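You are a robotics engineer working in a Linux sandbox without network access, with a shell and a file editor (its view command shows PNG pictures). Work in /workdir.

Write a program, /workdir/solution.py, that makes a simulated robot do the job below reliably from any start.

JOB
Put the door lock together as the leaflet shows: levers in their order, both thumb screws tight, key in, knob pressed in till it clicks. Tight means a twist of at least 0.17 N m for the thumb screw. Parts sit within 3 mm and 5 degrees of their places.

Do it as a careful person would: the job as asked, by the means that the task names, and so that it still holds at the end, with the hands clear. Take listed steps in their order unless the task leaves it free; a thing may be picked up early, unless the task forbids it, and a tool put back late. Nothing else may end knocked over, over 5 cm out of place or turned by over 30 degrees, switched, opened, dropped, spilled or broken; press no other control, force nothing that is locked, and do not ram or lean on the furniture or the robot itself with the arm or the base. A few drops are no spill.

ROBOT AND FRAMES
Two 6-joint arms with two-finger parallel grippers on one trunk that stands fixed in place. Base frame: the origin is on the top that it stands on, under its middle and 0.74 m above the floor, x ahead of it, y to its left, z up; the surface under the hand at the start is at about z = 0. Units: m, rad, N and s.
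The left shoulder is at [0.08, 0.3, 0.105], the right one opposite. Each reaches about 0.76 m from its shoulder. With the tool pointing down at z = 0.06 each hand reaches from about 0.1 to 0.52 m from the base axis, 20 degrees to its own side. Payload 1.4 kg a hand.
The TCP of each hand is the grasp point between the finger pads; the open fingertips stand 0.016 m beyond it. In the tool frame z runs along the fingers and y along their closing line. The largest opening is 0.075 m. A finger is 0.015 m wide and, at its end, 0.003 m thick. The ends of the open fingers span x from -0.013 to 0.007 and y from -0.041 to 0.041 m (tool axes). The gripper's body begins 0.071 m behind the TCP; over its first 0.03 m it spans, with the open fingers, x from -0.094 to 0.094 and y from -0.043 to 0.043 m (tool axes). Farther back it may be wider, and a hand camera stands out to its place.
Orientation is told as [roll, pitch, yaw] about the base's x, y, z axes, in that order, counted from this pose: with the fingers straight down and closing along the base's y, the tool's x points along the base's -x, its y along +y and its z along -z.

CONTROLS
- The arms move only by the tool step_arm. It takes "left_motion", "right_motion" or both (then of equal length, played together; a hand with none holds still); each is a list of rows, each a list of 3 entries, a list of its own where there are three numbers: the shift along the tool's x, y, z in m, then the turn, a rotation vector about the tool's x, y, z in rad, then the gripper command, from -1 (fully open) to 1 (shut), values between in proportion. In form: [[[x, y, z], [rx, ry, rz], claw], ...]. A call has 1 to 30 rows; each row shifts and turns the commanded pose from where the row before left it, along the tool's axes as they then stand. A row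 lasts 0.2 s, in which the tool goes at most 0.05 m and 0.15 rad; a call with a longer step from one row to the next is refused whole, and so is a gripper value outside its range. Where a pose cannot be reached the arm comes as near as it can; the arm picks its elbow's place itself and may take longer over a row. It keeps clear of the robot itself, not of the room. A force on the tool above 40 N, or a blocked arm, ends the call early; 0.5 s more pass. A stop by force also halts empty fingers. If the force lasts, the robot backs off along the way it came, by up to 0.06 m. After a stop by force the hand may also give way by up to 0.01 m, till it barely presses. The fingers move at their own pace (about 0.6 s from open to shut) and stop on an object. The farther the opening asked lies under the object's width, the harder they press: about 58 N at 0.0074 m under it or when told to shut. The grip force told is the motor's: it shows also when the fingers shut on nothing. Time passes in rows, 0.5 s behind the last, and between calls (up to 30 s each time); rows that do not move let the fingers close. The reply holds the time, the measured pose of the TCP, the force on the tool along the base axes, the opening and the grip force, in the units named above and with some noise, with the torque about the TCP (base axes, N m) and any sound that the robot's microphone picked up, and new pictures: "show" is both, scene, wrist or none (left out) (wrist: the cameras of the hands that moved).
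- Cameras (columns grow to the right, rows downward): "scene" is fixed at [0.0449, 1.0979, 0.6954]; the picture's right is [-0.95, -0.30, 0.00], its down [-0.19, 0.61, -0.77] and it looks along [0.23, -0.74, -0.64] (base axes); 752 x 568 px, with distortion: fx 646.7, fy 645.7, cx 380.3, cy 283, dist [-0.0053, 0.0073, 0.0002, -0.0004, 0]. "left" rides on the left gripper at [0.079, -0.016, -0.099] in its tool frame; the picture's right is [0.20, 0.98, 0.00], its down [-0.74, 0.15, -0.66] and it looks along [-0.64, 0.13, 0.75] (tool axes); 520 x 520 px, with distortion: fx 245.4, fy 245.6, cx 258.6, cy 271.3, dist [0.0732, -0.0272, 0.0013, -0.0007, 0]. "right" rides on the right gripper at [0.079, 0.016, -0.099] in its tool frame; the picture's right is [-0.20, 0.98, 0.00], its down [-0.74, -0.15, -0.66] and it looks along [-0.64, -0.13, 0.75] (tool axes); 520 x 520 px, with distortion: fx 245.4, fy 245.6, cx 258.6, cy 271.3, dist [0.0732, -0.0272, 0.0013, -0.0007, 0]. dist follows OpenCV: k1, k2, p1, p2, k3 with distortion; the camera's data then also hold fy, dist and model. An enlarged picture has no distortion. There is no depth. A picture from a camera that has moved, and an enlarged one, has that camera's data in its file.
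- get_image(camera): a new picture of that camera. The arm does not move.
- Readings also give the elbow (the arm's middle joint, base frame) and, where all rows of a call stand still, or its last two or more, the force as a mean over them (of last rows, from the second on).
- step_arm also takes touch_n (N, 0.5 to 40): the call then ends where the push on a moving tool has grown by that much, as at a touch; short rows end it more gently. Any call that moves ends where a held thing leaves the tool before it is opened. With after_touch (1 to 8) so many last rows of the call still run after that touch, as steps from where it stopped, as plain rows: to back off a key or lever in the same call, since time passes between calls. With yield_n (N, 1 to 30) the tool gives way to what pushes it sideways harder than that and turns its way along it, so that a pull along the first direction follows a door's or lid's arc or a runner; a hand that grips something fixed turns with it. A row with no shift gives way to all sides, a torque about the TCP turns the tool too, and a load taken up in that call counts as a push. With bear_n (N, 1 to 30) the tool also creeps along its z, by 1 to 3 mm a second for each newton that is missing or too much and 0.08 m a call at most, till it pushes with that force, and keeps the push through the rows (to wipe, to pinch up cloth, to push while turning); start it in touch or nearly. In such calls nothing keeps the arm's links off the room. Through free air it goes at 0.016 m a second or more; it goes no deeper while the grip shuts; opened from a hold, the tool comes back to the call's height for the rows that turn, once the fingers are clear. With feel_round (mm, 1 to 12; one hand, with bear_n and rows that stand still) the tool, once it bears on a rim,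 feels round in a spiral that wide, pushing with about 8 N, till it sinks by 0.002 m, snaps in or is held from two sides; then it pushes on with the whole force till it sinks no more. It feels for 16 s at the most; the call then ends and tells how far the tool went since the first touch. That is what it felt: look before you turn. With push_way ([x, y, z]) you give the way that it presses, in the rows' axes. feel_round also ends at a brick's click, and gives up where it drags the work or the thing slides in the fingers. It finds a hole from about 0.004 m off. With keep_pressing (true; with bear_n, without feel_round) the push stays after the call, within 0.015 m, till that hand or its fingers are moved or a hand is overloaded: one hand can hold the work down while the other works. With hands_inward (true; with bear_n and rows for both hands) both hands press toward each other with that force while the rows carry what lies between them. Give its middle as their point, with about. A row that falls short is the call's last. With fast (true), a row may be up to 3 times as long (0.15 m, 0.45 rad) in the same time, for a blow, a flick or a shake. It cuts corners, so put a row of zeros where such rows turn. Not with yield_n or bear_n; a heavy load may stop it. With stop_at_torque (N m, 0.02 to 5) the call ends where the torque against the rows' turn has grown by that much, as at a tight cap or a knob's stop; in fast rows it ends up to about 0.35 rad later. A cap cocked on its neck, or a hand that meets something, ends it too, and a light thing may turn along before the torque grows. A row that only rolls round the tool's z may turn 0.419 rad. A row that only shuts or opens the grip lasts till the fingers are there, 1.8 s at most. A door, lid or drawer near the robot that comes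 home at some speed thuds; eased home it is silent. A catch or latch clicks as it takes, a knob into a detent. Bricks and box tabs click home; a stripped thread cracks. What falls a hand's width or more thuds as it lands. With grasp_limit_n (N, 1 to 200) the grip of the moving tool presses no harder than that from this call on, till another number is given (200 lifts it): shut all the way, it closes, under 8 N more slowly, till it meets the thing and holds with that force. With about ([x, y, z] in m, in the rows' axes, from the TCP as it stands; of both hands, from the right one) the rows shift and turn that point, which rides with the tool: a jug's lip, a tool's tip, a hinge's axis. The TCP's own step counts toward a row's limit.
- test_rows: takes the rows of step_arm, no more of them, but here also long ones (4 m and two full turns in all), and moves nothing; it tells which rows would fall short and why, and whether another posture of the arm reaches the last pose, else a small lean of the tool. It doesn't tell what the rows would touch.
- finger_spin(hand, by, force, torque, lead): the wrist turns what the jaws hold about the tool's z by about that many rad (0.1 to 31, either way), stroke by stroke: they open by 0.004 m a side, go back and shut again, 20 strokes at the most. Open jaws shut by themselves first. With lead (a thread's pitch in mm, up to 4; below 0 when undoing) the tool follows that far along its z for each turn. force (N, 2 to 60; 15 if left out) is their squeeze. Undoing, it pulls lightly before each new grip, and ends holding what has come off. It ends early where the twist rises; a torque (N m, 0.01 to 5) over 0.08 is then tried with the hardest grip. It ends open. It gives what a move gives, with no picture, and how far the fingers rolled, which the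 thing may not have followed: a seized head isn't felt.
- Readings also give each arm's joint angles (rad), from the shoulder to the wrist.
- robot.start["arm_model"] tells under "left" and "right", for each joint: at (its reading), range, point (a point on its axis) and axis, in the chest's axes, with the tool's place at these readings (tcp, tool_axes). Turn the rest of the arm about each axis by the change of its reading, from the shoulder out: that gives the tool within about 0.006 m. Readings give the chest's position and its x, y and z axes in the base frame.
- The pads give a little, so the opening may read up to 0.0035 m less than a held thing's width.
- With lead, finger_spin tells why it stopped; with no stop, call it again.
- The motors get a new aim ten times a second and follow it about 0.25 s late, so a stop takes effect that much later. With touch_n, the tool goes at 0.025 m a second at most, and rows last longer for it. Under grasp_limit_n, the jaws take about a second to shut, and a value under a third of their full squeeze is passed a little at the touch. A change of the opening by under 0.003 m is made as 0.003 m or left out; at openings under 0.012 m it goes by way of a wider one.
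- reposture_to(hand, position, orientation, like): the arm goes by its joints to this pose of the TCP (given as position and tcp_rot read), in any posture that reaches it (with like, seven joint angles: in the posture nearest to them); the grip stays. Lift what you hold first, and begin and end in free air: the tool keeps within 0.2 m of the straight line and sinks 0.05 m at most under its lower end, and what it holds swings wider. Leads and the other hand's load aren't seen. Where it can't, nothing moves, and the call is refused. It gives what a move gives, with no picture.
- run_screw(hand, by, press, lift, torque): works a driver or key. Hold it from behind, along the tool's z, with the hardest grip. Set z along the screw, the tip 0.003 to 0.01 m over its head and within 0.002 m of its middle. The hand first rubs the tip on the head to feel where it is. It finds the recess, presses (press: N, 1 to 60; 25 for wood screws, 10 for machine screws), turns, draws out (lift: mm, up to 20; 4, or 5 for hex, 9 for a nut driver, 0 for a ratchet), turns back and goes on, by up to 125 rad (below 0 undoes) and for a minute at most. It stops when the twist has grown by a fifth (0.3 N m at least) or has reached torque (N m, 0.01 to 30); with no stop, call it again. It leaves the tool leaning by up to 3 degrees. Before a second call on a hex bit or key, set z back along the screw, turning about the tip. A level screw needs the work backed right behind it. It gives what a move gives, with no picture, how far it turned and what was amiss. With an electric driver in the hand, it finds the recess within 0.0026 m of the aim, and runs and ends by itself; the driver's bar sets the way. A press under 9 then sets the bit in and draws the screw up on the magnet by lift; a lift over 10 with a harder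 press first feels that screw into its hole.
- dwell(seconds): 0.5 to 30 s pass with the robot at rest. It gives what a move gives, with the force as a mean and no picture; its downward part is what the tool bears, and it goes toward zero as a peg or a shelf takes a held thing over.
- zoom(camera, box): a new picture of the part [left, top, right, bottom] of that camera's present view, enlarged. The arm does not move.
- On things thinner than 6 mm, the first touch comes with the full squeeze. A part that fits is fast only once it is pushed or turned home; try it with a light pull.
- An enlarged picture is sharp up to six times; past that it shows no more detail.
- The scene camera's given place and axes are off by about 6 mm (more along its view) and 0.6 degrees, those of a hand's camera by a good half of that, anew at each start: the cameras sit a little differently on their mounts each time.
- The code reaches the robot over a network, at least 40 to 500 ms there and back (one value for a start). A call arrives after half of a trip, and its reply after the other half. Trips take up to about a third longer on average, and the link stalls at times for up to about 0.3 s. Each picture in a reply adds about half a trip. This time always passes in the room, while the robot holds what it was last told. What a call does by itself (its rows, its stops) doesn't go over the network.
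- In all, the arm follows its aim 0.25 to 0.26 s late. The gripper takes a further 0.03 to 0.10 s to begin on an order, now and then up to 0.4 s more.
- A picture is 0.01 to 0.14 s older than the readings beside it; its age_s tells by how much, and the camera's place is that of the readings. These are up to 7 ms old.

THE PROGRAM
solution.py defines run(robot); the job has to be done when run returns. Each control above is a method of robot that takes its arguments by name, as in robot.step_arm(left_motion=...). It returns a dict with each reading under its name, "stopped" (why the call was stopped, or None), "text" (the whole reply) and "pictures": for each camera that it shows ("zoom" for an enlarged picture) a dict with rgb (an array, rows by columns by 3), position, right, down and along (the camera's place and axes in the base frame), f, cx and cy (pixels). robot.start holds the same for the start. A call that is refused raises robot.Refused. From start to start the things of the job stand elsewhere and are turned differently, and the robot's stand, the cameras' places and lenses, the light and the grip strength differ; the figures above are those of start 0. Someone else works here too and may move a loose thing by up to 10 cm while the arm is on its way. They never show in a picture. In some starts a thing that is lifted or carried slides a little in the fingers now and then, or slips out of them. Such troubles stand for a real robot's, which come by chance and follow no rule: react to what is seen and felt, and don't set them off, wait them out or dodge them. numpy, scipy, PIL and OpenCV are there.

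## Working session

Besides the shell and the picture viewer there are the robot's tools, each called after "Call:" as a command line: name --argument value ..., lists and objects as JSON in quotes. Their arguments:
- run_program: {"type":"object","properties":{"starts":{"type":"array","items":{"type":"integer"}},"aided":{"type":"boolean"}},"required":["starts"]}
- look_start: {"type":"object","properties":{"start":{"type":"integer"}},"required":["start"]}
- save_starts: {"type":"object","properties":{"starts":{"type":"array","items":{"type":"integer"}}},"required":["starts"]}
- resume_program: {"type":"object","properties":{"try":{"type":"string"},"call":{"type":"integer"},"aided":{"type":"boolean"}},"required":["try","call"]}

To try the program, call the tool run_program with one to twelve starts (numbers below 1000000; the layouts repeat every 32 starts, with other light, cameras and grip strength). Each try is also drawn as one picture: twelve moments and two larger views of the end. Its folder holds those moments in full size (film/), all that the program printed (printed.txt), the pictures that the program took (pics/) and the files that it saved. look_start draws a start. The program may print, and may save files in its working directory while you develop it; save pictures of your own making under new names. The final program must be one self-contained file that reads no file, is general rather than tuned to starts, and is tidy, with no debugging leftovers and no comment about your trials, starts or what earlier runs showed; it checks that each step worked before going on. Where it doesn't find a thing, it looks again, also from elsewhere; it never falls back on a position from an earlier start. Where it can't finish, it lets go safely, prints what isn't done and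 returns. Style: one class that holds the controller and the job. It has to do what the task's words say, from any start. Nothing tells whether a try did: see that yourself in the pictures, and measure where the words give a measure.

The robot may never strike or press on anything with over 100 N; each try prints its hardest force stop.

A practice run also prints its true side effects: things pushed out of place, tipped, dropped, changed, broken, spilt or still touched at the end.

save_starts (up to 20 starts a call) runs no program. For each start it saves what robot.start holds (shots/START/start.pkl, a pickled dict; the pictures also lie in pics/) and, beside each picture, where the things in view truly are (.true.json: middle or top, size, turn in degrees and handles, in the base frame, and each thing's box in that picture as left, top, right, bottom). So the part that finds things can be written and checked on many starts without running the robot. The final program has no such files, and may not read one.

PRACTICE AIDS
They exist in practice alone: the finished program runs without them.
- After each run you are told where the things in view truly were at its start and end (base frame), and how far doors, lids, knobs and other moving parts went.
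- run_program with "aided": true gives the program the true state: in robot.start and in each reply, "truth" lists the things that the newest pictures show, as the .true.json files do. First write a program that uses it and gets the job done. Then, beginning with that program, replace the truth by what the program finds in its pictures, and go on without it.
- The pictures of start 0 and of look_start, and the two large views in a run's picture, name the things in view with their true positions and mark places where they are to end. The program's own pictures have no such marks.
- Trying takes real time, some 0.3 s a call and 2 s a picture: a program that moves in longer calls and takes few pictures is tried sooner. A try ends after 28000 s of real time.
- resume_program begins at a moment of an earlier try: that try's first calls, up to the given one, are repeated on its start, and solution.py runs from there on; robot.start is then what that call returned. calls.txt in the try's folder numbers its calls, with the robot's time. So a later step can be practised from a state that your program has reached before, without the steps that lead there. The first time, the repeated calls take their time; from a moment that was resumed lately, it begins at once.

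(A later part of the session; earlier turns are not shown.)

Call:
run_program --starts '[211,228,232,237,244,242]'

```text
start 211: the program ran to its end; ended at 2142 s after 1093 calls; force stops 0; side effects: none; picture: runs/051_start211/film.png
truly, at the start (base frame, m): latch bolt middle [0.486, 0.481, 0.022], turned -108.0 degrees; spindle follower middle [0.524, 0.247, 0.026], turned -178.0 degrees; coil spring middle [0.229, 0.543, 0.018], turned 32.0 degrees; dead bolt middle [0.201, 0.452, 0.018], turned 113.0 degrees; brass lock lever middle [0.36, 0.064, 0.023], turned -90.0 degrees; copper lock lever middle [0.25, 0.064, 0.023], turned -90.0 degrees; blued lock lever middle [0.305, 0.064, 0.023], turned -90.0 degrees; lock cover middle [0.475, 0.035, 0.03], turned -90.0 degrees; door key middle [0.255, 0.198, 0.05], turned -90.0 degrees; thumb screw middle [0.473, 0.303, 0.025], turned 41.0 degrees; thumb screw middle [0.369, -0.029, 0.025], turned -71.0 degrees; door knob middle [0.428, 0.626, 0.027], turned -112.0 degrees; lock case middle [0.38, 0.25, 0.026], turned -90.0 degrees; lock parts board middle [0.38, 0.25, 0.026], turned -90.0 degrees; door lock leaflet middle [0.662, 0.513, 0.133], turned -89.0 degrees; striped cloth middle [0.676, -0.116, 0.026], its own corners [[0.608, -0.107, 0.001], [0.671, -0.235, 0.001], [0.654, -0.209, 0.057], [0.703, 0.046, 0.001]], 18% lying open
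truly, at the end (base frame, m): latch bolt middle [0.406, 0.227, 0.029], turned -90.0 degrees; spindle follower middle [0.406, 0.273, 0.03], turned -90.0 degrees; dead bolt middle [0.359, 0.224, 0.029], turned -90.0 degrees; brass lock lever middle [0.358, 0.264, 0.025], turned -90.0 degrees; lock cover middle [0.38, 0.25, 0.045], turned -90.0 degrees; door key middle [0.339, 0.257, 0.053], turned -90.0 degrees; thumb screw middle [0.378, 0.308, 0.043], turned -96.0 degrees; thumb screw middle [0.382, 0.198, 0.043], turned 125.0 degrees; door knob middle [0.406, 0.27, 0.059], turned 0.0 degrees; lock case middle [0.38, 0.25, 0.026], turned -90.0 degrees; lock parts board middle [0.38, 0.25, 0.026], turned -90.0 degrees; door lock leaflet middle [0.662, 0.513, 0.133], turned -89.0 degrees; striped cloth middle [0.676, -0.116, 0.026], its own corners [[0.608, -0.107, 0.001], [0.671, -0.235, 0.001], [0.654, -0.209, 0.057], [0.703, 0.046, 0.001]], 18% lying open
The lock is put together.

start 228: the program ran to its end; ended at 3486 s after 1262 calls; force stops 0; side effects: none; picture: runs/051_start228/film.png
truly, at the start (base frame, m): latch bolt middle [0.435, 0.495, 0.022], turned -90.0 degrees; spindle follower middle [0.521, 0.138, 0.01], turned 81.0 degrees; coil spring middle [0.424, 0.629, 0.018], turned -120.0 degrees; dead bolt middle [0.203, 0.6, 0.022], turned 12.0 degrees; brass lock lever middle [0.31, 0.064, 0.023], turned -90.0 degrees; copper lock lever middle [0.2, 0.064, 0.023], turned -90.0 degrees; blued lock lever middle [0.255, 0.064, 0.023], turned -90.0 degrees; lock cover middle [0.425, 0.035, 0.03], turned -90.0 degrees; thumb screw middle [0.265, 0.47, 0.025], turned -74.0 degrees; thumb screw middle [0.105, 0.122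, 0.013], turned 122.0 degrees; door knob middle [0.302, 0.555, 0.027], turned -92.0 degrees; lock case middle [0.33, 0.25, 0.026], turned -90.0 degrees; lock parts board middle [0.33, 0.25, 0.026], turned -90.0 degrees; striped cloth middle [0.626, -0.116, 0.026], its own corners [[0.558, -0.107, 0.001], [0.621, -0.235, 0.001], [0.604, -0.209, 0.057], [0.653, 0.046, 0.001]], 18% lying open; door lock leaflet middle [0.607, 0.544, 0.133], turned -89.0 degrees
truly, at the end (base frame, m): latch bolt middle [0.357, 0.225, 0.029], turned -90.0 degrees; spindle follower middle [0.521, 0.138, 0.01], turned 81.0 degrees; coil spring middle [0.424, 0.629, 0.018], turned -120.0 degrees; dead bolt middle [0.203, 0.6, 0.022], turned 12.0 degrees; brass lock lever middle [0.31, 0.064, 0.023], turned -90.0 degrees; copper lock lever middle [0.2, 0.064, 0.023], turned -90.0 degrees; blued lock lever middle [0.255, 0.064, 0.023], turned -90.0 degrees; lock cover middle [0.425, 0.035, 0.03], turned -90.0 degrees; thumb screw middle [0.265, 0.47, 0.025], turned -73.0 degrees; thumb screw middle [0.105, 0.122, 0.013], turned 122.0 degrees; door knob middle [0.302, 0.555, 0.027], turned -92.0 degrees; lock case middle [0.33, 0.25, 0.026], turned -90.0 degrees; lock parts board middle [0.33, 0.25, 0.026], turned -90.0 degrees; striped cloth middle [0.626, -0.116, 0.026], its own corners [[0.558, -0.107, 0.001], [0.621, -0.235, 0.001], [0.604, -0.209, 0.057], [0.653, 0.046, 0.001]], 18% lying open; door lock leaflet middle [0.607, 0.544, 0.133], turned -89.0 degrees
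Stopped: the follower would not go into its place. Not done: put in the follower, put in the spring, put in the dead bolt, put in the brass lever, put in the copper lever, put in the blue lever, put in the cover, put in the first screw, put in the second screw, tighten the first screw, tighten the second screw, put in the key, put in the knob, press the knob in, check the key.

start 232: the program ran to its end; ended at 2174 s after 1054 calls; force stops 0; side effects: none; picture: runs/051_start232/film.png
truly, at the start (base frame, m): latch bolt middle [0.433, 0.479, 0.022], turned -105.0 degrees; spindle follower middle [0.172, 0.396, 0.026], turned 164.0 degrees; coil spring middle [0.392, 0.361, 0.018], turned -62.0 degrees; dead bolt middle [0.445, 0.263, 0.022], turned -64.0 degrees; brass lock lever middle [0.31, 0.064, 0.023], turned -90.0 degrees; copper lock lever middle [0.2, 0.064, 0.023], turned -90.0 degrees; blued lock lever middle [0.255, 0.064, 0.023], turned -90.0 degrees; lock cover middle [0.425, 0.035, 0.03], turned -90.0 degrees; door key middle [0.205, 0.198, 0.05], turned -90.0 degrees; thumb screw middle [0.194, 0.534, 0.025], turned -35.0 degrees; thumb screw middle [0.329, 0.437, 0.025], turned -133.0 degrees; door knob middle [0.308, 0.603, 0.027], turned 91.0 degrees; lock case middle [0.33, 0.25, 0.026], turned -90.0 degrees; lock parts board middle [0.33, 0.25, 0.026], turned -90.0 degrees; striped cloth middle [0.626, -0.116, 0.026], its own corners [[0.558, -0.107, 0.001], [0.621, -0.235, 0.001], [0.604, -0.209, 0.057], [0.653, 0.046, 0.001]], 18% lying open; door lock leaflet middle [0.608, 0.564, 0.133], turned -91.0 degrees
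truly, at the end (base frame, m): latch bolt middle [0.355, 0.226, 0.029], turned -89.0 degrees; coil spring middle [0.356, 0.309, 0.025], turned 91.0 degrees; dead bolt middle [0.308, 0.224, 0.029], turned -90.0 degrees; lock cover middle [0.33, 0.251, 0.045], turned -90.0 degrees; door key middle [0.288, 0.256, 0.053], turned -90.0 degrees; thumb screw middle [0.328, 0.308, 0.043], turned -153.0 degrees; thumb screw middle [0.332, 0.198, 0.043], turned 35.0 degrees; door knob middle [0.356, 0.271, 0.059], turned 180.0 degrees; lock case middle [0.33, 0.25, 0.026], turned -90.0 degrees; lock parts board middle [0.33, 0.25, 0.026], turned -90.0 degrees; striped cloth middle [0.626, -0.116, 0.026], its own corners [[0.558, -0.107, 0.001], [0.621, -0.235, 0.001], [0.604, -0.209, 0.057], [0.653, 0.046, 0.001]], 18% lying open; door lock leaflet middle [0.608, 0.564, 0.133], turned -91.0 degrees
The lock is put together.

start 237: the program ran to its end; ended at 2807 s after 1204 calls; force stops 0; side effects: none; picture: runs/051_start237/film.png
truly, at the start (base frame, m): latch bolt middle [0.435, 0.495, 0.022], turned -90.0 degrees; spindle follower middle [0.133, 0.323, 0.01], turned -54.0 degrees; coil spring middle [0.39, 0.389, 0.018], turned 142.0 degrees; dead bolt middle [0.32, 0.672, 0.017], turned 18.0 degrees; brass lock lever middle [0.31, 0.064, 0.023], turned -90.0 degrees; copper lock lever middle [0.2, 0.064, 0.023], turned -90.0 degrees; blued lock lever middle [0.255, 0.064, 0.023], turned -90.0 degrees; lock cover middle [0.425, 0.035, 0.03], turned -90.0 degrees; door key middle [0.205, 0.198, 0.05], turned -90.0 degrees; thumb screw middle [0.45, 0.226, 0.025], turned -139.0 degrees; thumb screw middle [0.247, 0.394, 0.025],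 turned -177.0 degrees; door knob middle [0.323, 0.569, 0.027], turned -51.0 degrees; lock case middle [0.33, 0.25, 0.026], turned -90.0 degrees; lock parts board middle [0.33, 0.25, 0.026], turned -90.0 degrees; striped cloth middle [0.626, -0.116, 0.026], its own corners [[0.558, -0.107, 0.001], [0.621, -0.235, 0.001], [0.604, -0.209, 0.057], [0.653, 0.046, 0.001]], 18% lying open; door lock leaflet middle [0.612, 0.578, 0.133], turned -90.0 degrees
truly, at the end (base frame, m): latch bolt middle [0.357, 0.225, 0.029], turned -90.0 degrees; coil spring middle [0.356, 0.309, 0.025], turned 91.0 degrees; dead bolt middle [0.308, 0.223, 0.029], turned -90.0 degrees; lock cover middle [0.33, 0.251, 0.045], turned -90.0 degrees; door key middle [0.289, 0.258, 0.053], turned -90.0 degrees; thumb screw middle [0.328, 0.308, 0.043], turned 28.0 degrees; thumb screw middle [0.332, 0.198, 0.043], turned 66.0 degrees; door knob middle [0.356, 0.271, 0.059], turned 179.0 degrees; lock case middle [0.33, 0.25, 0.026], turned -90.0 degrees; lock parts board middle [0.33, 0.25, 0.026], turned -90.0 degrees; striped cloth middle [0.626, -0.116, 0.026], its own corners [[0.558, -0.107, 0.001], [0.621, -0.235, 0.001], [0.604, -0.209, 0.057], [0.653, 0.046, 0.001]], 18% lying open; door lock leaflet middle [0.612, 0.578, 0.133], turned -90.0 degrees
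The lock is put together.

start 244: the program ran to its end; ended at 2443 s after 1053 calls; force stops 0; side effects: none; picture: runs/051_start244/film.png
truly, at the start (base frame, m): latch bolt middle [0.435, 0.495, 0.022], turned -90.0 degrees; spindle follower middle [0.224, 0.53, 0.026], turned -117.0 degrees; coil spring middle [0.509, 0.305, 0.006], turned -86.0 degrees; dead bolt middle [0.135, 0.408, 0.01], turned 80.0 degrees; brass lock lever middle [0.31, 0.064, 0.023], turned -90.0 degrees; copper lock lever middle [0.2, 0.064, 0.023], turned -90.0 degrees; blued lock lever middle [0.255, 0.064, 0.023], turned -90.0 degrees; lock cover middle [0.425, 0.035, 0.03], turned -90.0 degrees; door key middle [0.205, 0.198, 0.05], turned -90.0 degrees; thumb screw middle [0.203, 0.406, 0.025], turned -113.0 degrees; thumb screw middle [0.426, 0.221, 0.025], turned -5.0 degrees; door knob middle [0.372, 0.759, 0.016], turned -75.0 degrees; striped cloth middle [0.626, -0.116, 0.026], its own corners [[0.558, -0.107, 0.001], [0.621, -0.235, 0.001], [0.604, -0.209, 0.057], [0.653, 0.046, 0.001]], 18% lying open; lock case middle [0.33, 0.25, 0.026], turned -90.0 degrees; door lock leaflet middle [0.6, 0.55, 0.133], turned -90.0 degrees; lock parts board middle [0.33, 0.25, 0.026], turned -90.0 degrees
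truly, at the end (base frame, m): latch bolt middle [0.355, 0.226, 0.029], turned -90.0 degrees; spindle follower middle [0.355, 0.274, 0.03], turned -90.0 degrees; coil spring middle [0.356, 0.308, 0.025], turned -90.0 degrees; dead bolt middle [0.308, 0.225, 0.029], turned -90.0 degrees; lock cover middle [0.33, 0.249, 0.045], turned -90.0 degrees; door key middle [0.289, 0.255, 0.053], turned -91.0 degrees; thumb screw middle [0.332, 0.198, 0.044], turned 97.0 degrees; thumb screw middle [0.328, 0.308, 0.043], turned 111.0 degrees; door knob middle [0.356, 0.269, 0.059], turned -90.0 degrees; striped cloth middle [0.626, -0.116, 0.026], its own corners [[0.558, -0.107, 0.001], [0.621, -0.235, 0.001], [0.604, -0.209, 0.057], [0.653, 0.046, 0.001]], 18% lying open; door lock leaflet middle [0.6, 0.55, 0.133], turned -90.0 degrees; lock case middle [0.33, 0.25, 0.026], turned -90.0 degrees; lock parts board middle [0.33, 0.25, 0.026], turned -90.0 degrees
The lock is put together.

start 242: the program ran to its end; ended at 2093 s after 1075 calls; force stops 0; side effects: none; picture: runs/051_start242/film.png
truly, at the start (base frame, m): latch bolt middle [0.435, 0.495, 0.022], turned -90.0 degrees; spindle follower middle [0.25, 0.636, 0.026], turned 9.0 degrees; coil spring middle [0.459, 0.308, 0.018], turned 27.0 degrees; dead bolt middle [0.255, 0.55, 0.022], turned -34.0 degrees; brass lock lever middle [0.31, 0.064, 0.023], turned -90.0 degrees; copper lock lever middle [0.2, 0.064, 0.023], turned -90.0 degrees; blued lock lever middle [0.255, 0.064, 0.023], turned -90.0 degrees; lock cover middle [0.425, 0.035, 0.03], turned -90.0 degrees; door key middle [0.205, 0.198, 0.05], turned -90.0 degrees; thumb screw middle [0.382, 0.384, 0.025],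 turned -88.0 degrees; thumb screw middle [0.246, 0.328, 0.025], turned 112.0 degrees; door knob middle [0.355, 0.663, 0.02], turned -55.0 degrees; lock case middle [0.33, 0.25, 0.026], turned -90.0 degrees; lock parts board middle [0.33, 0.25, 0.026], turned -90.0 degrees; striped cloth middle [0.626, -0.116, 0.026], its own corners [[0.558, -0.107, 0.001], [0.621, -0.235, 0.001], [0.604, -0.209, 0.057], [0.653, 0.046, 0.001]], 18% lying open; door lock leaflet middle [0.605, 0.577, 0.133], turned -89.0 degrees
truly, at the end (base frame, m): latch bolt middle [0.356, 0.226, 0.029], turned -90.0 degrees; coil spring middle [0.355, 0.308, 0.025], turned -93.0 degrees; dead bolt middle [0.308, 0.225, 0.029], turned -90.0 degrees; lock cover middle [0.33, 0.251, 0.045], turned -90.0 degrees; door key middle [0.205, 0.198, 0.05], turned -90.0 degrees; thumb screw middle [0.328, 0.308, 0.048], turned -155.0 degrees; thumb screw middle [0.331, 0.194, 0.049], turned -43.0 degrees; door knob middle [0.355, 0.663, 0.02], turned -55.0 degrees; lock case middle [0.33, 0.25, 0.026], turned -90.0 degrees; lock parts board middle [0.33, 0.25, 0.026], turned -90.0 degrees; striped cloth middle [0.626, -0.116, 0.026], its own corners [[0.558, -0.107, 0.001], [0.621, -0.235, 0.001], [0.604, -0.209, 0.057], [0.653, 0.046, 0.001]], 18% lying open; door lock leaflet middle [0.605, 0.577, 0.133], turned -89.0 degrees
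Stopped: the second screw was not found. Not done: put in the second screw, tighten the first screw, tighten the second screw, put in the key, put in the knob, press the knob in, check the key.
```

```bash
cd /workdir; cat runs/051_start228/printed.txt | tail -20; wc -l runs/051_start228/calls.txt; ls runs/051_start228/pics | wc -l; cat runs/051_start242/printed.txt | tail; ls src tools; wc -l src/*.py
```

```text
Stopped: the follower would not go into its place. Not done: put in the follower, put in the spring, put in the dead bolt, put in the brass lever, put in the copper lever, put in the blue lever, put in the cover, put in the first screw, put in the second screw, tighten the first screw, tighten the second screw, put in the key, put in the knob, press the knob in, check the key.
1262 runs/051_start228/calls.txt
1512
Stopped: the second screw was not found. Not done: put in the second screw, tighten the first screw, tighten the second screw, put in the key, put in the knob, press the knob in, check the key.
src:
p0_head.py
p1_shapes.py
p2_parts.py
p3_vision.py
p4_ctrl.py
p5_see.py
p6_work.py
p7_job.py

tools:
__pycache__
c1.py
c2.py
c3.py
c4.py
c5.py
c6.py
c7.py
far.py
g_case.py
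g_case2.py
g_finger.py
g_fix.py
g_key.py
g_lev.py
g_parts.py
inside.py
leaf.py
lg.sh
meas.py
mk.py
mont.py
parts.py
pics.py
pm.py
seg.sh
showlog.py
sm.sh
sub.py
summ.py
t1.py
t2.py
t3.py
t4.py
t5.py
t6.py
t_ab.py
t_ball.py
t_bias.py
t_blob.py
t_body.py
t_body2.py
t_case.py
t_desc.py
t_far.py
t_id.py
t_idp.py
t_key.py
t_leaf.py
t_one.py
t_plan.py
t_roll.py
t_scr.py
t_self.py
t_show.py
t_sp.py
t_spring.py
t_stretch.py
    90 src/p0_head.py
   207 src/p1_shapes.py
   209 src/p2_parts.py
   197 src/p3_vision.py
   310 src/p4_ctrl.py
   393 src/p5_see.py
   539 src/p6_work.py
   115 src/p7_job.py
  2060 total
```

View /workdir/runs/051_start228/film.png

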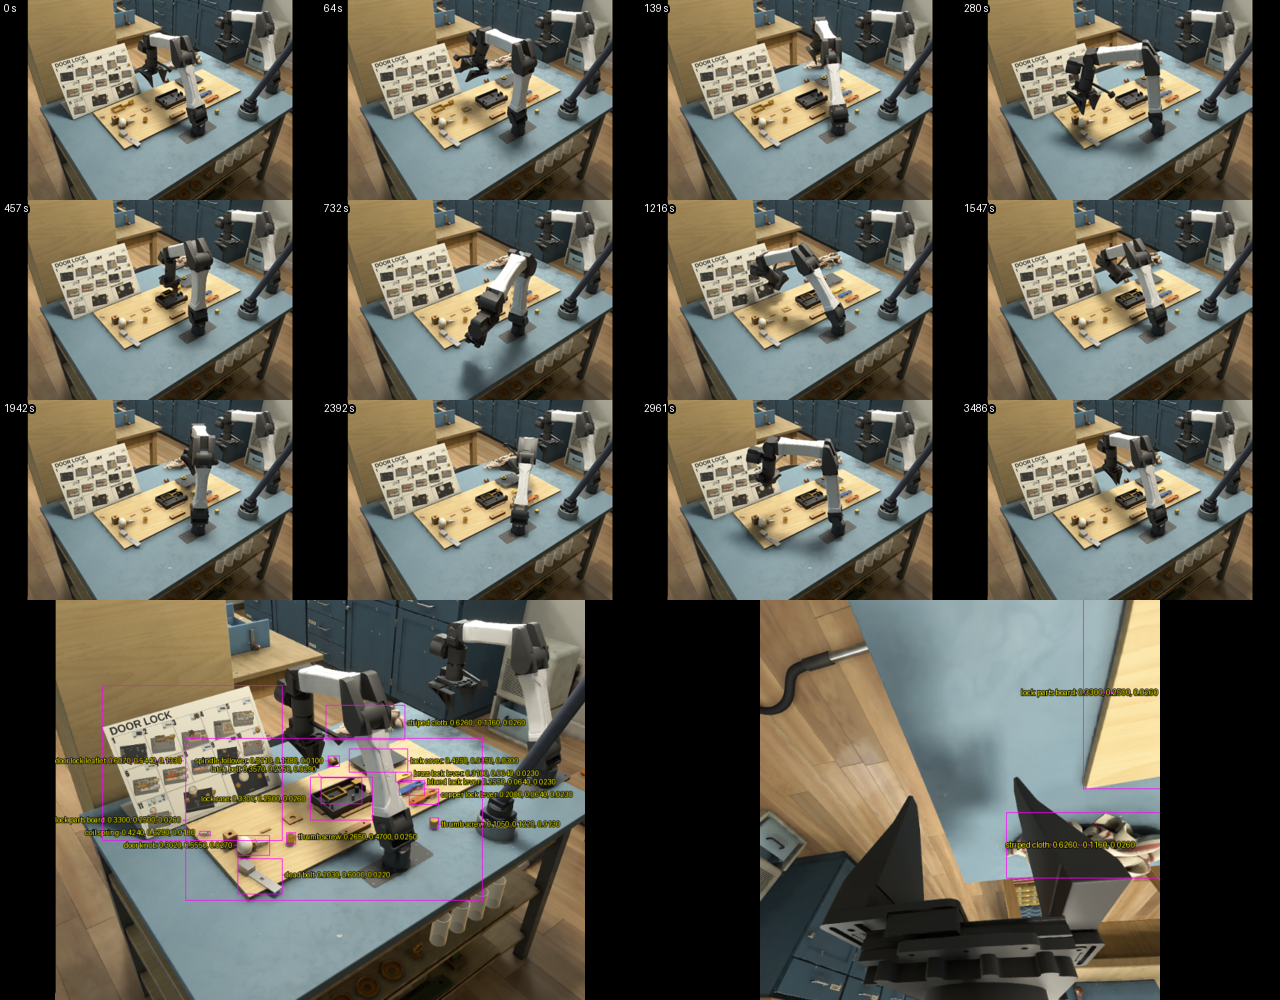

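```bash
cd /workdir && cat src/p5_see.py
```

```text
    # ------------------------------------------------------------ looking

    def look(self, point, radius):
        """An enlarged picture of the hand camera round a point."""
        seen = carry(inv(self.tool() @ self.lens()), point)
        lens = self.robot.start['pictures']['left']
        size, slope = np.array(lens['rgb'].shape[1::-1]), seen[:2] / max(seen[2], 0.02)
        bend = 1 + min(slope @ slope, 1.5) * lens['dist'][0]
        half = np.clip(lens['f'] * radius / max(seen[2], 0.02), size.min() / 12, size.min() / 2)
        centre = np.clip((lens['cx'], lens['cy']) + lens['f'] * slope * bend, half, size - half)
        box = np.round(np.r_[centre - half, centre + half]).astype(int).tolist()
        view = make_view(self.robot.zoom(camera='left', box=box)['pictures']['zoom'])
        self.q = view.q = self.solve(view.pose @ inv(self.mount), self.q, self.chain, margin=-0.1)[0]
        view.pose = self.tool() @ self.lens()
        return view

    def overlook(self, point):
        """An enlarged picture of the scene camera round a point on the lock, its pose corrected by the lock; or None."""
        whole, first = make_view(self.robot.start['pictures']['scene']), self.scene is None
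        whole.pose = self.stand @ whole.pose if first else self.scene
        half = np.array(whole.rgb.shape[1::-1]) / (8 if first else 12)
        box = np.round(np.tile(project(whole, point)[0], 2) + np.r_[-half, half]).astype(int).tolist()
        view = make_view(self.robot.zoom(camera='scene', box=box)['pictures']['zoom'])
        view.pose, view.tool = whole.pose @ inv(pose_of(self.robot.start['pictures']['scene'])) @ view.pose, self.tool()
        marks = joined(self.fixed + self.lock()[1:] if first else self.lock(), self.case.middle, 0.2)
        fit = track(view, marks, np.eye(4), *((12, 2) if first else (1, 0.2)), self.apart_from(view, marks))
        if fit.score < 0.35:
            return None
        self.scene, view.pose = inv(fit.pose) @ whole.pose, inv(fit.pose) @ view.pose
        return self.overlook(point) if first else view

    def hand_in(self, view):
        """The fingers and the gripper's body as things (shape, pose) in a view."""
        tool = view.pose @ inv(self.lens()) if view.tool is None else view.tool
        fingers = [(finger, tool @ pose(side * self.gap / 2 * Y)) for finger, side in zip(self.fingers, (1, -1))]
        return fingers + [(self.body, tool)]

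    def in_the_way(self, view, *skip):
        """What may hide a part in a view. Flat battens are left out."""
        hand = self.hand_in(view)
        things = [thing for thing in self.known(*skip) if thing[0].core is not None or not 0 < thing[0].high[2] < 8 * MM]
        if self.held and self.held.name not in skip:
            things.append((self.held.shape, hand[-1][1] @ self.held.grip))
        return hand + things

    def apart_from(self, view, marks):
        """What may hide some marks in a view."""
        return [thing for thing in self.in_the_way(view) if not any(thing is mark for mark in marks.members)]

    def lock(self):
        """The case and, once it is on, the cover."""
        return self.fixed[:1] + [self.things[name] for name in self.seated if name == 'cover']

    def see_fingers(self):
        """Learn from the open fingers how the camera truly sits on the hand."""
        view = self.look(self.tool()[:3, 3], 0.06)
        view.pose = self.mount
        both = joined([(finger, pose(side * self.gap / 2 * Y)) for finger, side in zip(self.fingers, (1, -1))], 0 * Z, 0.1)
        starts = pose(3 * MM * np.vstack([0 * X, np.eye(3), -np.eye(3)]))
        fit = max((refine(view, both, start, spread(4, 0.3), (), (6, 4, 2, 1, 0.7), np.eye(4)) for start in starts),
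                  key=lambda fit: fit.score)
        if fit.score > 0.45:
            doubt = np.linalg.inv(spread(0.4, 0.3))
            shift = np.eye(6)
            shift[:3, 3:] = np.cross(np.eye(3), self.mount[:3, 3]).T
            self.flaws[5] = twist_to(self.mount, inv(fit.pose) @ self.mount, self.mount[:3, 3])
            self.mount_seen = self.flaws[5].copy(), np.linalg.inv(shift @ doubt @ shift.T)
        return fit.score > 0.45

    def anchor(self, view, shift=2.5, angle=1):
        """Correct the view's pose and the arm's model by the case and the board, where enough of them is in sight."""
        pivot = ground(view, np.array(view.rgb.shape[1::-1]) / 2)
        marks = joined(self.fixed + self.lock()[1:], pivot, 0.2)
        others = self.apart_from(view, marks)
        fit = track(view, marks, np.eye(4), shift, angle, others)
        if fit.score < 0.4 or fit.count < 300:
            return False
        fit = refine(view, marks, fit.pose, spread(20, 5), others, (1, 0.7))
        seen = inv(fit.pose) @ view.pose
        rates = self.jacobian(*self.arm(view.q)[1:], pivot)
        doubt = 6 * np.linalg.inv(fit.info) + 0.0008 ** 2 * rates @ rates.T + np.linalg.inv(spread(0.15, 0.04))
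        self.sightings.append((view.q, self.way, seen, pivot, np.linalg.inv(np.linalg.cholesky(doubt))))
        self.local = np.eye(4)
        self.calibrate()
        view.pose = self.tool() @ self.lens()
        fit = refine(view, marks, view.pose @ inv(seen), spread(0.7, 0.2), self.apart_from(view, marks), (1, 0.7), np.eye(4))
        self.local = inv(fit.pose)
        view.pose = self.local @ view.pose
        return True

    def vantages(self, point, reach, slopes, skip=(), aim=(27, 0)):
        """Joint angles, clear of everything, from which the camera sees a point so far up and aside; their slopes."""
        ways = [(h, s, r) for s in slopes for h in range(0, 360, 30 if s else 360) for r in range(0, 360, 30)]
        frames = Rotation.from_euler('ZXZ', np.array(ways) + (0, 180, 0), degrees=True).as_matrix()
        cameras = pose(point - reach * frames[:, :, 2], frames @ turn(-np.array([*aim, 0]) * DEG))
        q, reached = self.solve(cameras @ inv(self.lens()), margin=0.08)
        things = [thing for thing in self.known(*skip) + self.bounds if thing[0].high[2] > 0]
        aside = norm((np.linspace(point, cameras[:, :3, 3], 9)[:5] - carry(self.stand, self.points[0]))[..., :2])
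        reached &= aside.min(0) >= np.minimum(0.085, aside[0])  # the shoulder hides nothing
        reached &= [ok and in_sight(point[None] + 8 * MM * Z, eye, things)[0] for ok, eye in zip(reached, cameras[:, :3, 3])]
        reached &= self.elbow_room(q) > 0.025
        if reached.any():
            reached[reached] = self.clearance(q[reached], max(self.gap, self.opening), most=0.02) > 0.015
        return q[reached], np.array(ways)[reached, 1]

    def view_of(self, point, reach, radius, slope=28, unlike=(), skip=()):
        """Move to where the camera sees a point at about this slope, from another side than before, and look."""
        best = np.inf, None
        for stretch, aim, extra in ((1, (27, 0), 0), (0.8, (27, 0), 0.7), (1.25, (27, 0), 0.7),
                                    (1, (20, 28), 1.5), (1, (20, -28), 1.5), (0.62, (27, 0), 2.5),
                                    (1.5, (27, 0), 2.5), (1.3, (15, 30), 2.5), (1.3, (15, -30), 2.5)):
            if best[0] <= extra + 1.5:
                break
            q, slopes = self.vantages(point, reach * stretch, (0, 15, 28, 40, 52), skip, aim)
            if len(q):
                cost = 0.6 * norm((q - self.q) * (1, 1, 1, 1, 1, 0.4)) + ((slopes - slope) / 18) ** 2 + extra
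                ways = unit((self.arm(q)[0] @ self.lens())[:, :3, 3] - point)
                for before in unlike:
                    cost += 4 * np.exp(-(norm(ways - unit(before.pose[:3, 3] - point)) / 0.5) ** 2)
                best = min(best, (cost.min(), q[cost.argmin()]), key=lambda each: each[0])
        return self.look(point, radius) if best[1] is not None and self.travel(best[1]) else None

    # ------------------------------------------------------------ finding the lock and its parts

    def case_in(self, view):
        """The pose of the case in a view, tried from the darkest places on; or None."""
        rows, columns = np.mgrid[40:view.rgb.shape[0]:55, 40:view.rgb.shape[1]:55].reshape(2, -1)
        hand, spots = self.hand_in(view), ground(view, np.c_[columns, rows], 0.015)
        dark = cv2.blur(view.rgb.max(2), (41, 41))[rows, columns] + 255.0 * ~in_sight(spots, view.pose[:3, 3], hand)
        for _ in range(6):
            spot = spots[dark.argmin()]
            dark[norm(spots - spot) < 0.07] += 255
            guesses = lying_about(self.case, [np.eye(3)], 1, spot * (1, 1, 0))[0][::2]
            fits = [refine(view, self.case, place, spread(20, 4), hand, (8, 6, 4, 3, 2, 1), most=800)
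                    for _, place in slide(view, self.case, guesses, 0.07, hand, shrink=6, level=True)[:5]]
            fit = max(fits, key=lambda each: each.score)
            if fit.score > 0.47 and fit.share > 0.8 and fit.count > 150:
                return fit.pose
        return None

    def find_lock(self):
        """Find the case, take it for the frame of reference and learn the arm's flaws from several sights of it."""
        for out, heading, reach in ((0.3, -10, 0.3), (0.3, -10, 0.36), (0.3, -40, 0.3),
                                    (0.3, 20, 0.3), (0.4, -10, 0.3), (0.3, 50, 0.3)):
            view = self.view_of(self.points[0] * (1, 1, 0) + out * turn(Z * heading * DEG)[:, 0], reach, 0.2, 0)
            place = view and self.case_in(view)
            if place is not None:
                break
        else:
            raise Stuck('the lock case was not found')
        level = pose(place[:3, 3] * (1, 1, 0), turn(Z * np.arctan2(place[1, 0], place[0, 0])))
        self.stand = inv(level) @ self.stand
        self.fixed = [(shape, np.eye(4)) for shape in [self.case] + board_shapes()]
        self.foot = self.stand @ pose(self.points[0] * (1, 1, 0))
        self.bounds = [(block(-42, 42, -42, 42, 0, 140), self.foot),  # the shoulder
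                       (block(-38, 38, -102, 102, 0, 22), self.foot),  # its plate
                       (block(-490, 55, -10, 200, -5, 300), LEAFLET)]  # wherever the leaflet may stand
        fingers, view.pose = self.see_fingers(), inv(place) @ view.pose
        self.anchor(view)
        for reach, slopes in ((0.25, (0, 20)), (0.38, (50,)), (0.36, (35, 50)),
                              (0.25, (20, 35)), (0.42, (50,)), (0.3, (20, 35, 50))):
            q = self.vantages(self.case.middle, reach, slopes)[0]
            if len(q):
                apart = [norm((q - before) * (2, 1, 1, 1, 1, 0.5)) for before in [self.q] + [each[0] for each in self.sightings]]
                self.travel(q[np.min(apart, 0).argmax()])
                fingers = fingers or self.see_fingers()
                self.anchor(self.look(self.case.middle, 0.13), 8, 2.5)
        if len(self.sightings) < 3:
            raise Stuck('the lock case could not be seen well')

    def leaflet_in(self, view):
        """The pose of the leaflet's corner in a view, or None. Of like fits the outermost counts, not a printed line."""
        sheet, others = block(-420, 0, 0, 0.3, 0, 297), self.hand_in(view) + self.fixed
        starts = [slide(view, sheet, [pose(x * X) @ LEAFLET], 0.012, others, level=True)[0][1]
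                  for x in np.arange(-0.06, 0.06, 0.012)]
        fits = [refine(view, sheet, start, spread((9, 9, 0.5), (1, 0.3, 1.5)), others) for start in starts]
        least = max(0.62, 0.85 * max(fit.score for fit in fits))
        return max((fit.pose for fit in fits if fit.score > least and fit.info[0, 0] > 4e6),
                   key=lambda place: place[0, 3], default=None)

    def find_leaflet(self):
        """Narrow down the room that is left to the leaflet."""
        views = []
        for _ in range(3):
            view = self.view_of(LEAFLET[:3, 3] * (1, 1, 0) - 0.03 * Y, 0.32, 0.2, 10, views)
            if view:
                views.append(view)
                self.anchor(view, 4, 1)
                place = self.leaflet_in(view)
                if place is not None:
                    self.bounds[-1] = block(-440, 10, -5, 200, -5, 300), place
                    return

    def remainder(self, view, *skip):
        """A view with all blanked out that the hand and the known things account for; of the shut lock, only the edges."""
        eye, size = view.pose[:3, 3], view.rgb.shape[:2]
        scale = px_per_mm(view, ground(view, np.array(size[::-1]) / 2))
        grid = ground(view, np.mgrid[1:size[0]:4, 1:size[1]:4][::-1].reshape(2, -1).T, 0.002)
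        shut = self.seated[:self.seated.index('cover') + 1] if 'cover' in self.seated else []
        marks = self.fixed + [self.things[name] for name in shut]
        solid = [thing for thing in self.in_the_way(view, *skip) if not any(thing is mark for mark in marks)]
        free = in_sight(grid, eye, solid + self.bounds) & (unit(eye - grid)[:, 2] > 0.4)
        free &= (norm(grid - self.foot[:3, 3]) < REACH) | (grid[:, 0] < -0.35)
        free &= (np.abs(carry(inv(self.stand), grid)[:, :2] - FIELD.mean(0)) < np.ptp(FIELD, axis=0) / 2).all(1)
        mask = cv2.resize(free.reshape(len(range(1, size[0], 4)), -1).astype(np.uint8), size[::-1])
        edges = outline(joined(marks, 0 * Z, 1), np.eye(4), eye, solid)[0]
        return altered(blanked(view, cv2.erode(mask, disc(3 * scale + 5)), edges, 1.6 * scale + 2), scale=scale)

    @staticmethod
    def cluster_at(view, spot):
        """The points of the cluster of sharp edges at a spot in a remainder, or None. Mere lines do not count."""
        strong, blobs = sharp(view), []
        labels = ndimage.label(cv2.dilate(strong, disc(7 * view.scale)))[0] * strong
        for label in np.flatnonzero(np.bincount(labels.ravel())[1:] > 50 * view.scale) + 1:
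            tensors = view.tensor[labels == label]
            xx, xy, yy = (tensors / (tensors[:, :1] + tensors[:, 2:])).mean(0)
            points = ground(view, np.argwhere(labels == label)[:, ::-1], spot[2])
            if np.hypot(xx - yy, 2 * xy) < 0.9 and norm(points - spot).min() < 0.035:
                blobs.append(points[norm(points - spot) < 0.16])
        return min(blobs, key=lambda points: (norm(points - spot).min() + 0.012) / len(points) ** 0.5, default=None)

    def judge(self, view, name, place, prior, widths):
        """Fit a part to a view (widths in mm); its merit tells how well the edges of both account for each other."""
        shape = self.parts[name].shape
        scale = px_per_mm(view, carry(place, shape.middle))
        fit = refine(view, shape, place, prior, view.others, np.maximum(scale * np.array(widths), 0.7))
        fit.merit = fit.bulk = 0.0
        if fit.count and len(view.sharp):
            skin = carry(fit.pose, shape.skin[::1 + len(shape.skin) // 400])
            near = cKDTree(project(view, skin)[0]).query(view.sharp)[0] < 7 * scale
            met = cKDTree(project(view, fit.points)[0]).query(view.sharp)[0] < scale + 2
            shown = min(fit.share, fit.count * 0.8 * MM / shape.size)
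            fit.merit, fit.bulk = fit.score * (shown * (met & near).sum() / (near.sum() + 3)) ** 0.5, met.sum() / scale
        return fit

    def triangulate(self, views, name, place):
        """Fit a part to each of some views in turn, each fit being what the next one expects."""
        part, fits = self.parts[name], []
        prior, shape = spread((8, 8, 5), 9, part.sway), part.shape
        rounds = [(2.5, 1.3, 0.6)] + [(3, 1.6, 0.8, 0.4, 0.25)] * (len(views) - 1) + [(1.3, 0.6, 0.25)]
        for view, widths in zip([*views, views[0]], rounds):
            fits.append(self.judge(view, name, place, prior, widths))
            place, prior = fits[-1].pose, loosened(fits[-1].info, spread(0.7, 0.3, part.sway))
        top = carry(place, 0.8 * shape.high * Z)
        at_home = any(norm(top - carry(home, 0.8 * shape.high * Z)) < 0.008 for home in part.homes)
        if at_home:  # its rest holds its foot, and hides much of it
            foot = part.homes[0][:3, 3]
            place = pose(foot, turn(np.cross(place[:3, 2], unit(top - foot))) @ place[:3, :3])
        room = self.room(carry(place, shape.skin) + 3 * MM * Z, self.missing() + [name])
        afloat, sunk, merits = max(room.min() - 5.5 * MM, 0), np.mean(room <= 0), np.array([fit.merit for fit in fits[1:]])
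        merit = (merits.mean() + merits.min()) / 2 * np.exp(-afloat / 0.012) * (1 - sunk) * (1 + 0.35 * at_home)
        hues = [hue_at(view, shape, place, view.others) for view in views] if part.hue and merit > 0.2 else []
        merit *= max((0.7 + 0.3 * np.exp(-((hue - part.hue) / 14) ** 2) for hue in hues if hue is not None), default=1)
        return NS(name=name, pose=place, merit=merit, worth=merit * sum(fit.bulk for fit in fits[1:]) ** 0.2)

    def identify(self, views, spot):
        """Fits of the loose parts to what some views show round a spot, the best first."""
        screws = sorted((name for name in self.parts if 'screw' in name), key=lambda name: self.merits.get(name, 0))
        names = [name for name in self.parts if self.merits.get(name, 0) < 1 and name != screws[1]]
        plain, found = [self.remainder(view, *self.missing()) for view in views], []
        shown = {name: [coiled(view, spot) for view in plain] if name == 'spring' else plain for name in names}
        for view in {id(view): view for each in shown.values() for view in each}.values():
            view.others, view.sharp = self.in_the_way(view, *self.missing()), np.argwhere(sharp(view))[::5, ::-1]
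        for k, view in enumerate(plain):
            points = self.cluster_at(view, spot)
            if points is None:
                continue
            middle, span = (points.min(0) + points.max(0)) / 2, norm(np.ptp(points, axis=0))
            spots = [np.r_[middle[:2], level] for level in self.levels(middle)]
            for name in names:
                part, turns = self.parts[name], shown[name][k:] + shown[name][:k]
                many = 10 if part.shape.size < 0.05 and name != 'spring' else 2
                reach, shrink = min(abs(span - 0.9 * part.shape.size) / 2 + 0.014, 0.07), int(np.clip(2.6 * view.scale, 3, 8))
                starts = [place for at in spots if span > 0.4 * part.shape.size
                          for guesses in lying_about(part.shape, part.rests, part.fold, at)
                          for _, place in slide(turns[0], part.shape, guesses, reach, turns[0].others, shrink, level=True)[:many]]
                starts += [home for home in part.homes if norm(home[:2, 3] - spot[:2]) < 0.07]
                prior = spread((10, 10, 4), 9, part.sway)
                found += [(self.judge(turns[0], name, start, prior, (3.5, 2, 1, 0.5)), name, turns) for start in starts]
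        found.sort(key=lambda each: -each[0].merit * each[0].bulk ** 0.2)
        fits = sorted((self.triangulate(turns, name, fit.pose) for fit, name, turns in found[:14]), key=lambda fit: -fit.worth)
        return self.polish(fits, shown) if fits else fits

    def polish(self, fits, shown):
        """Try the best fits turned about and jostled, as long as they leave room for doubt."""
        for trial, about in enumerate([2 * Z, Z, -Z, 2 * X, 2 * Y] + [0 * Z] * 24):
            if not 0.08 < fits[0].merit < 0.5 + 0.1 * (trial < 11):
                break
            best = fits[min(trial % 3 // 2 * (trial > 4), len(fits) - 1)]
            part, turns = self.parts[best.name], shown[best.name][::(-1) ** trial]
            jolts = self.chance.normal(size=(6, 6)) * np.minimum((0, 0, 0.004, 0.2, 0.2, 0.003 / part.shape.size), part.sway)
            place = nudged(best.pose, np.r_[0 * Z, best.pose[:3, :3] @ about * np.pi / 2], carry(best.pose, part.shape.middle))
            guesses = nudged(place, jolts * (not about.any()), carry(place, part.shape.middle))
            start = slide(turns[0], part.shape, guesses, 0.01, turns[0].others, 4, level=True)[0][1]
            fits = sorted(fits + [self.triangulate(turns, best.name, start)], key=lambda fit: -fit.worth)
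        return fits

    def levels(self, spot):
        """The heights of the surfaces round a spot."""
        heights, around = np.arange(46, -13, -1) * MM, spot * (1, 1, 0) + 0.008 * np.array([X, Y, -X, -Y])
        tops = heights[(self.room(around[:, None] + np.outer(heights - MM / 2, Z), self.missing()) <= 0).argmax(1)]
        return np.unique(np.r_[tops, min(tops.min(), 0)])

    def busy_spots(self, views):
        """Points on the table, and how densely edges of more than one direction that nothing accounts for lie round each."""
        grid = np.mgrid[FIELD[0, 0]:FIELD[1, 0]:0.005, FIELD[0, 1]:FIELD[1, 1]:0.005, 0.02:0.021]
        spots = carry(self.stand, grid.reshape(3, -1).T)
        total, count = np.zeros(len(spots)), 0.5
        for view in views:
            rest, pixels = self.remainder(view), project(view, spots)[0]
            edges = rest.tensor * (sharp(rest) / (rest.tensor[..., 0] + rest.tensor[..., 2] + 1))[..., None].astype(np.float32)
            xx, xy, yy = cv2.GaussianBlur(edges, (0, 0), 9 * rest.scale).transpose(2, 0, 1) * rest.scale
            seen = in_picture(rest, pixels)
            x, y = np.round(pixels[seen]).astype(int).T
            total[seen] += (xx + yy - np.hypot(xx - yy, 2 * xy))[y, x]
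            count = count + seen
        return spots, total / count

    def missing(self):
        """The parts whose place is not surely known."""
        return [name for name, part in self.parts.items() if self.merits.get(name, 0) < part.sure]

    def examine(self, spot):
        """Look at a spot from two sides and note the parts that lie there."""
        views, radius = [], 0.125
        for _ in range(2):
            view = self.view_of(spot, 0.24, 0.15, unlike=views)
            if view is None:
                continue
            self.anchor(view)
            if not views:
                points = self.cluster_at(self.remainder(view, *self.missing()), spot)
                if points is None:
                    continue
                spot, radius = (points.min(0) + points.max(0)) / 2, np.clip(norm(np.ptp(points, axis=0)) / 2 + 0.035, 0.06, 0.125)
            views.append(self.look(spot, radius))
        while views and self.missing():
            fits = self.identify(views, spot)
            if not fits or not self.believe(fits[0]):
                return
            if distance(self.parts[fits[0].name].shape, carry(inv(fits[0].pose), spot[None]), 0.02)[0] < 0.02:
                return

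    def believe(self, fit):
        """Note a fit if it is better than what is known of that part and of that place. Tells whether it was."""
        part = self.parts[fit.name]
        middle = carry(fit.pose, part.shape.middle)
        rivals = [name for name, (shape, place) in self.things.items()
                  if name == fit.name or norm(carry(place, shape.middle) - middle) < 0.008]
        if fit.merit <= max([part.clear] + [self.merits[name] for name in rivals]):
            return False
        for name in rivals:
            self.forget(name)
        self.note(fit.name, fit.pose, fit.merit)
        return True

    def search(self, centres, tries):
        """Look down on these places, then closely at the busiest spots, till no part is missing or so many were in vain."""
        views = []
        for centre in centres:
            view = self.view_of(np.array([*centre[:2], 0]), 0.32, 0.2, 0)
            if view:
                self.anchor(view, 4, 1)
                views.append(view)
        spots, heat = self.busy_spots(views)
        for home in [home for name in self.missing() for home in self.parts[name].homes[:1]]:
            heat[norm((spots - home[:3, 3])[:, :2]).argmin()] += 0.15
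        while self.missing() and tries and heat.max() > 0.01:
            spot, before = spots[heat.argmax()], dict(self.merits)
            self.examine(spot)
            tries -= self.merits == before
            heat[norm(spots - spot) < 0.03] = 0
            for shape, place in (self.things[name] for name in self.merits if self.merits[name] != before.get(name)):
                heat *= distance(shape, carry(inv(place), spots), 0.04) ** 3 / 0.04 ** 3
        return not self.missing()

    def find_parts(self, near=None):
        """Find the parts that are missing: near a place if one is given, then all over the table."""
        around = [] if near is None else [near + 0.1 * turn(Z * a * DEG)[:, 0] for a in (45, 135, 225, 315)]
        if not (around and (self.search([near], 2) or self.search(around, 4))):
            for xs, ys in (((0.22, 0.01, -0.2, -0.41), (-0.14, 0.1)), ((-0.45, -0.3, -0.1, 0.12, 0.3), (0.2, -0.02, -0.2))):
                self.search([(x, y) for i, x in enumerate(xs) for y in ys[::(-1) ** i]], 9)
                if len(self.things) == len(self.parts):
                    break
        self.merits, self.floor = {name: max(merit, self.parts[name].sure) for name, merit in self.merits.items()}, TABLE

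    def note(self, name, place, merit=1.0):
        self.things[name], self.merits[name] = (self.parts[name].shape, place), merit

    def forget(self, name):
        self.things.pop(name, None)
        self.merits.pop(name, None)
```

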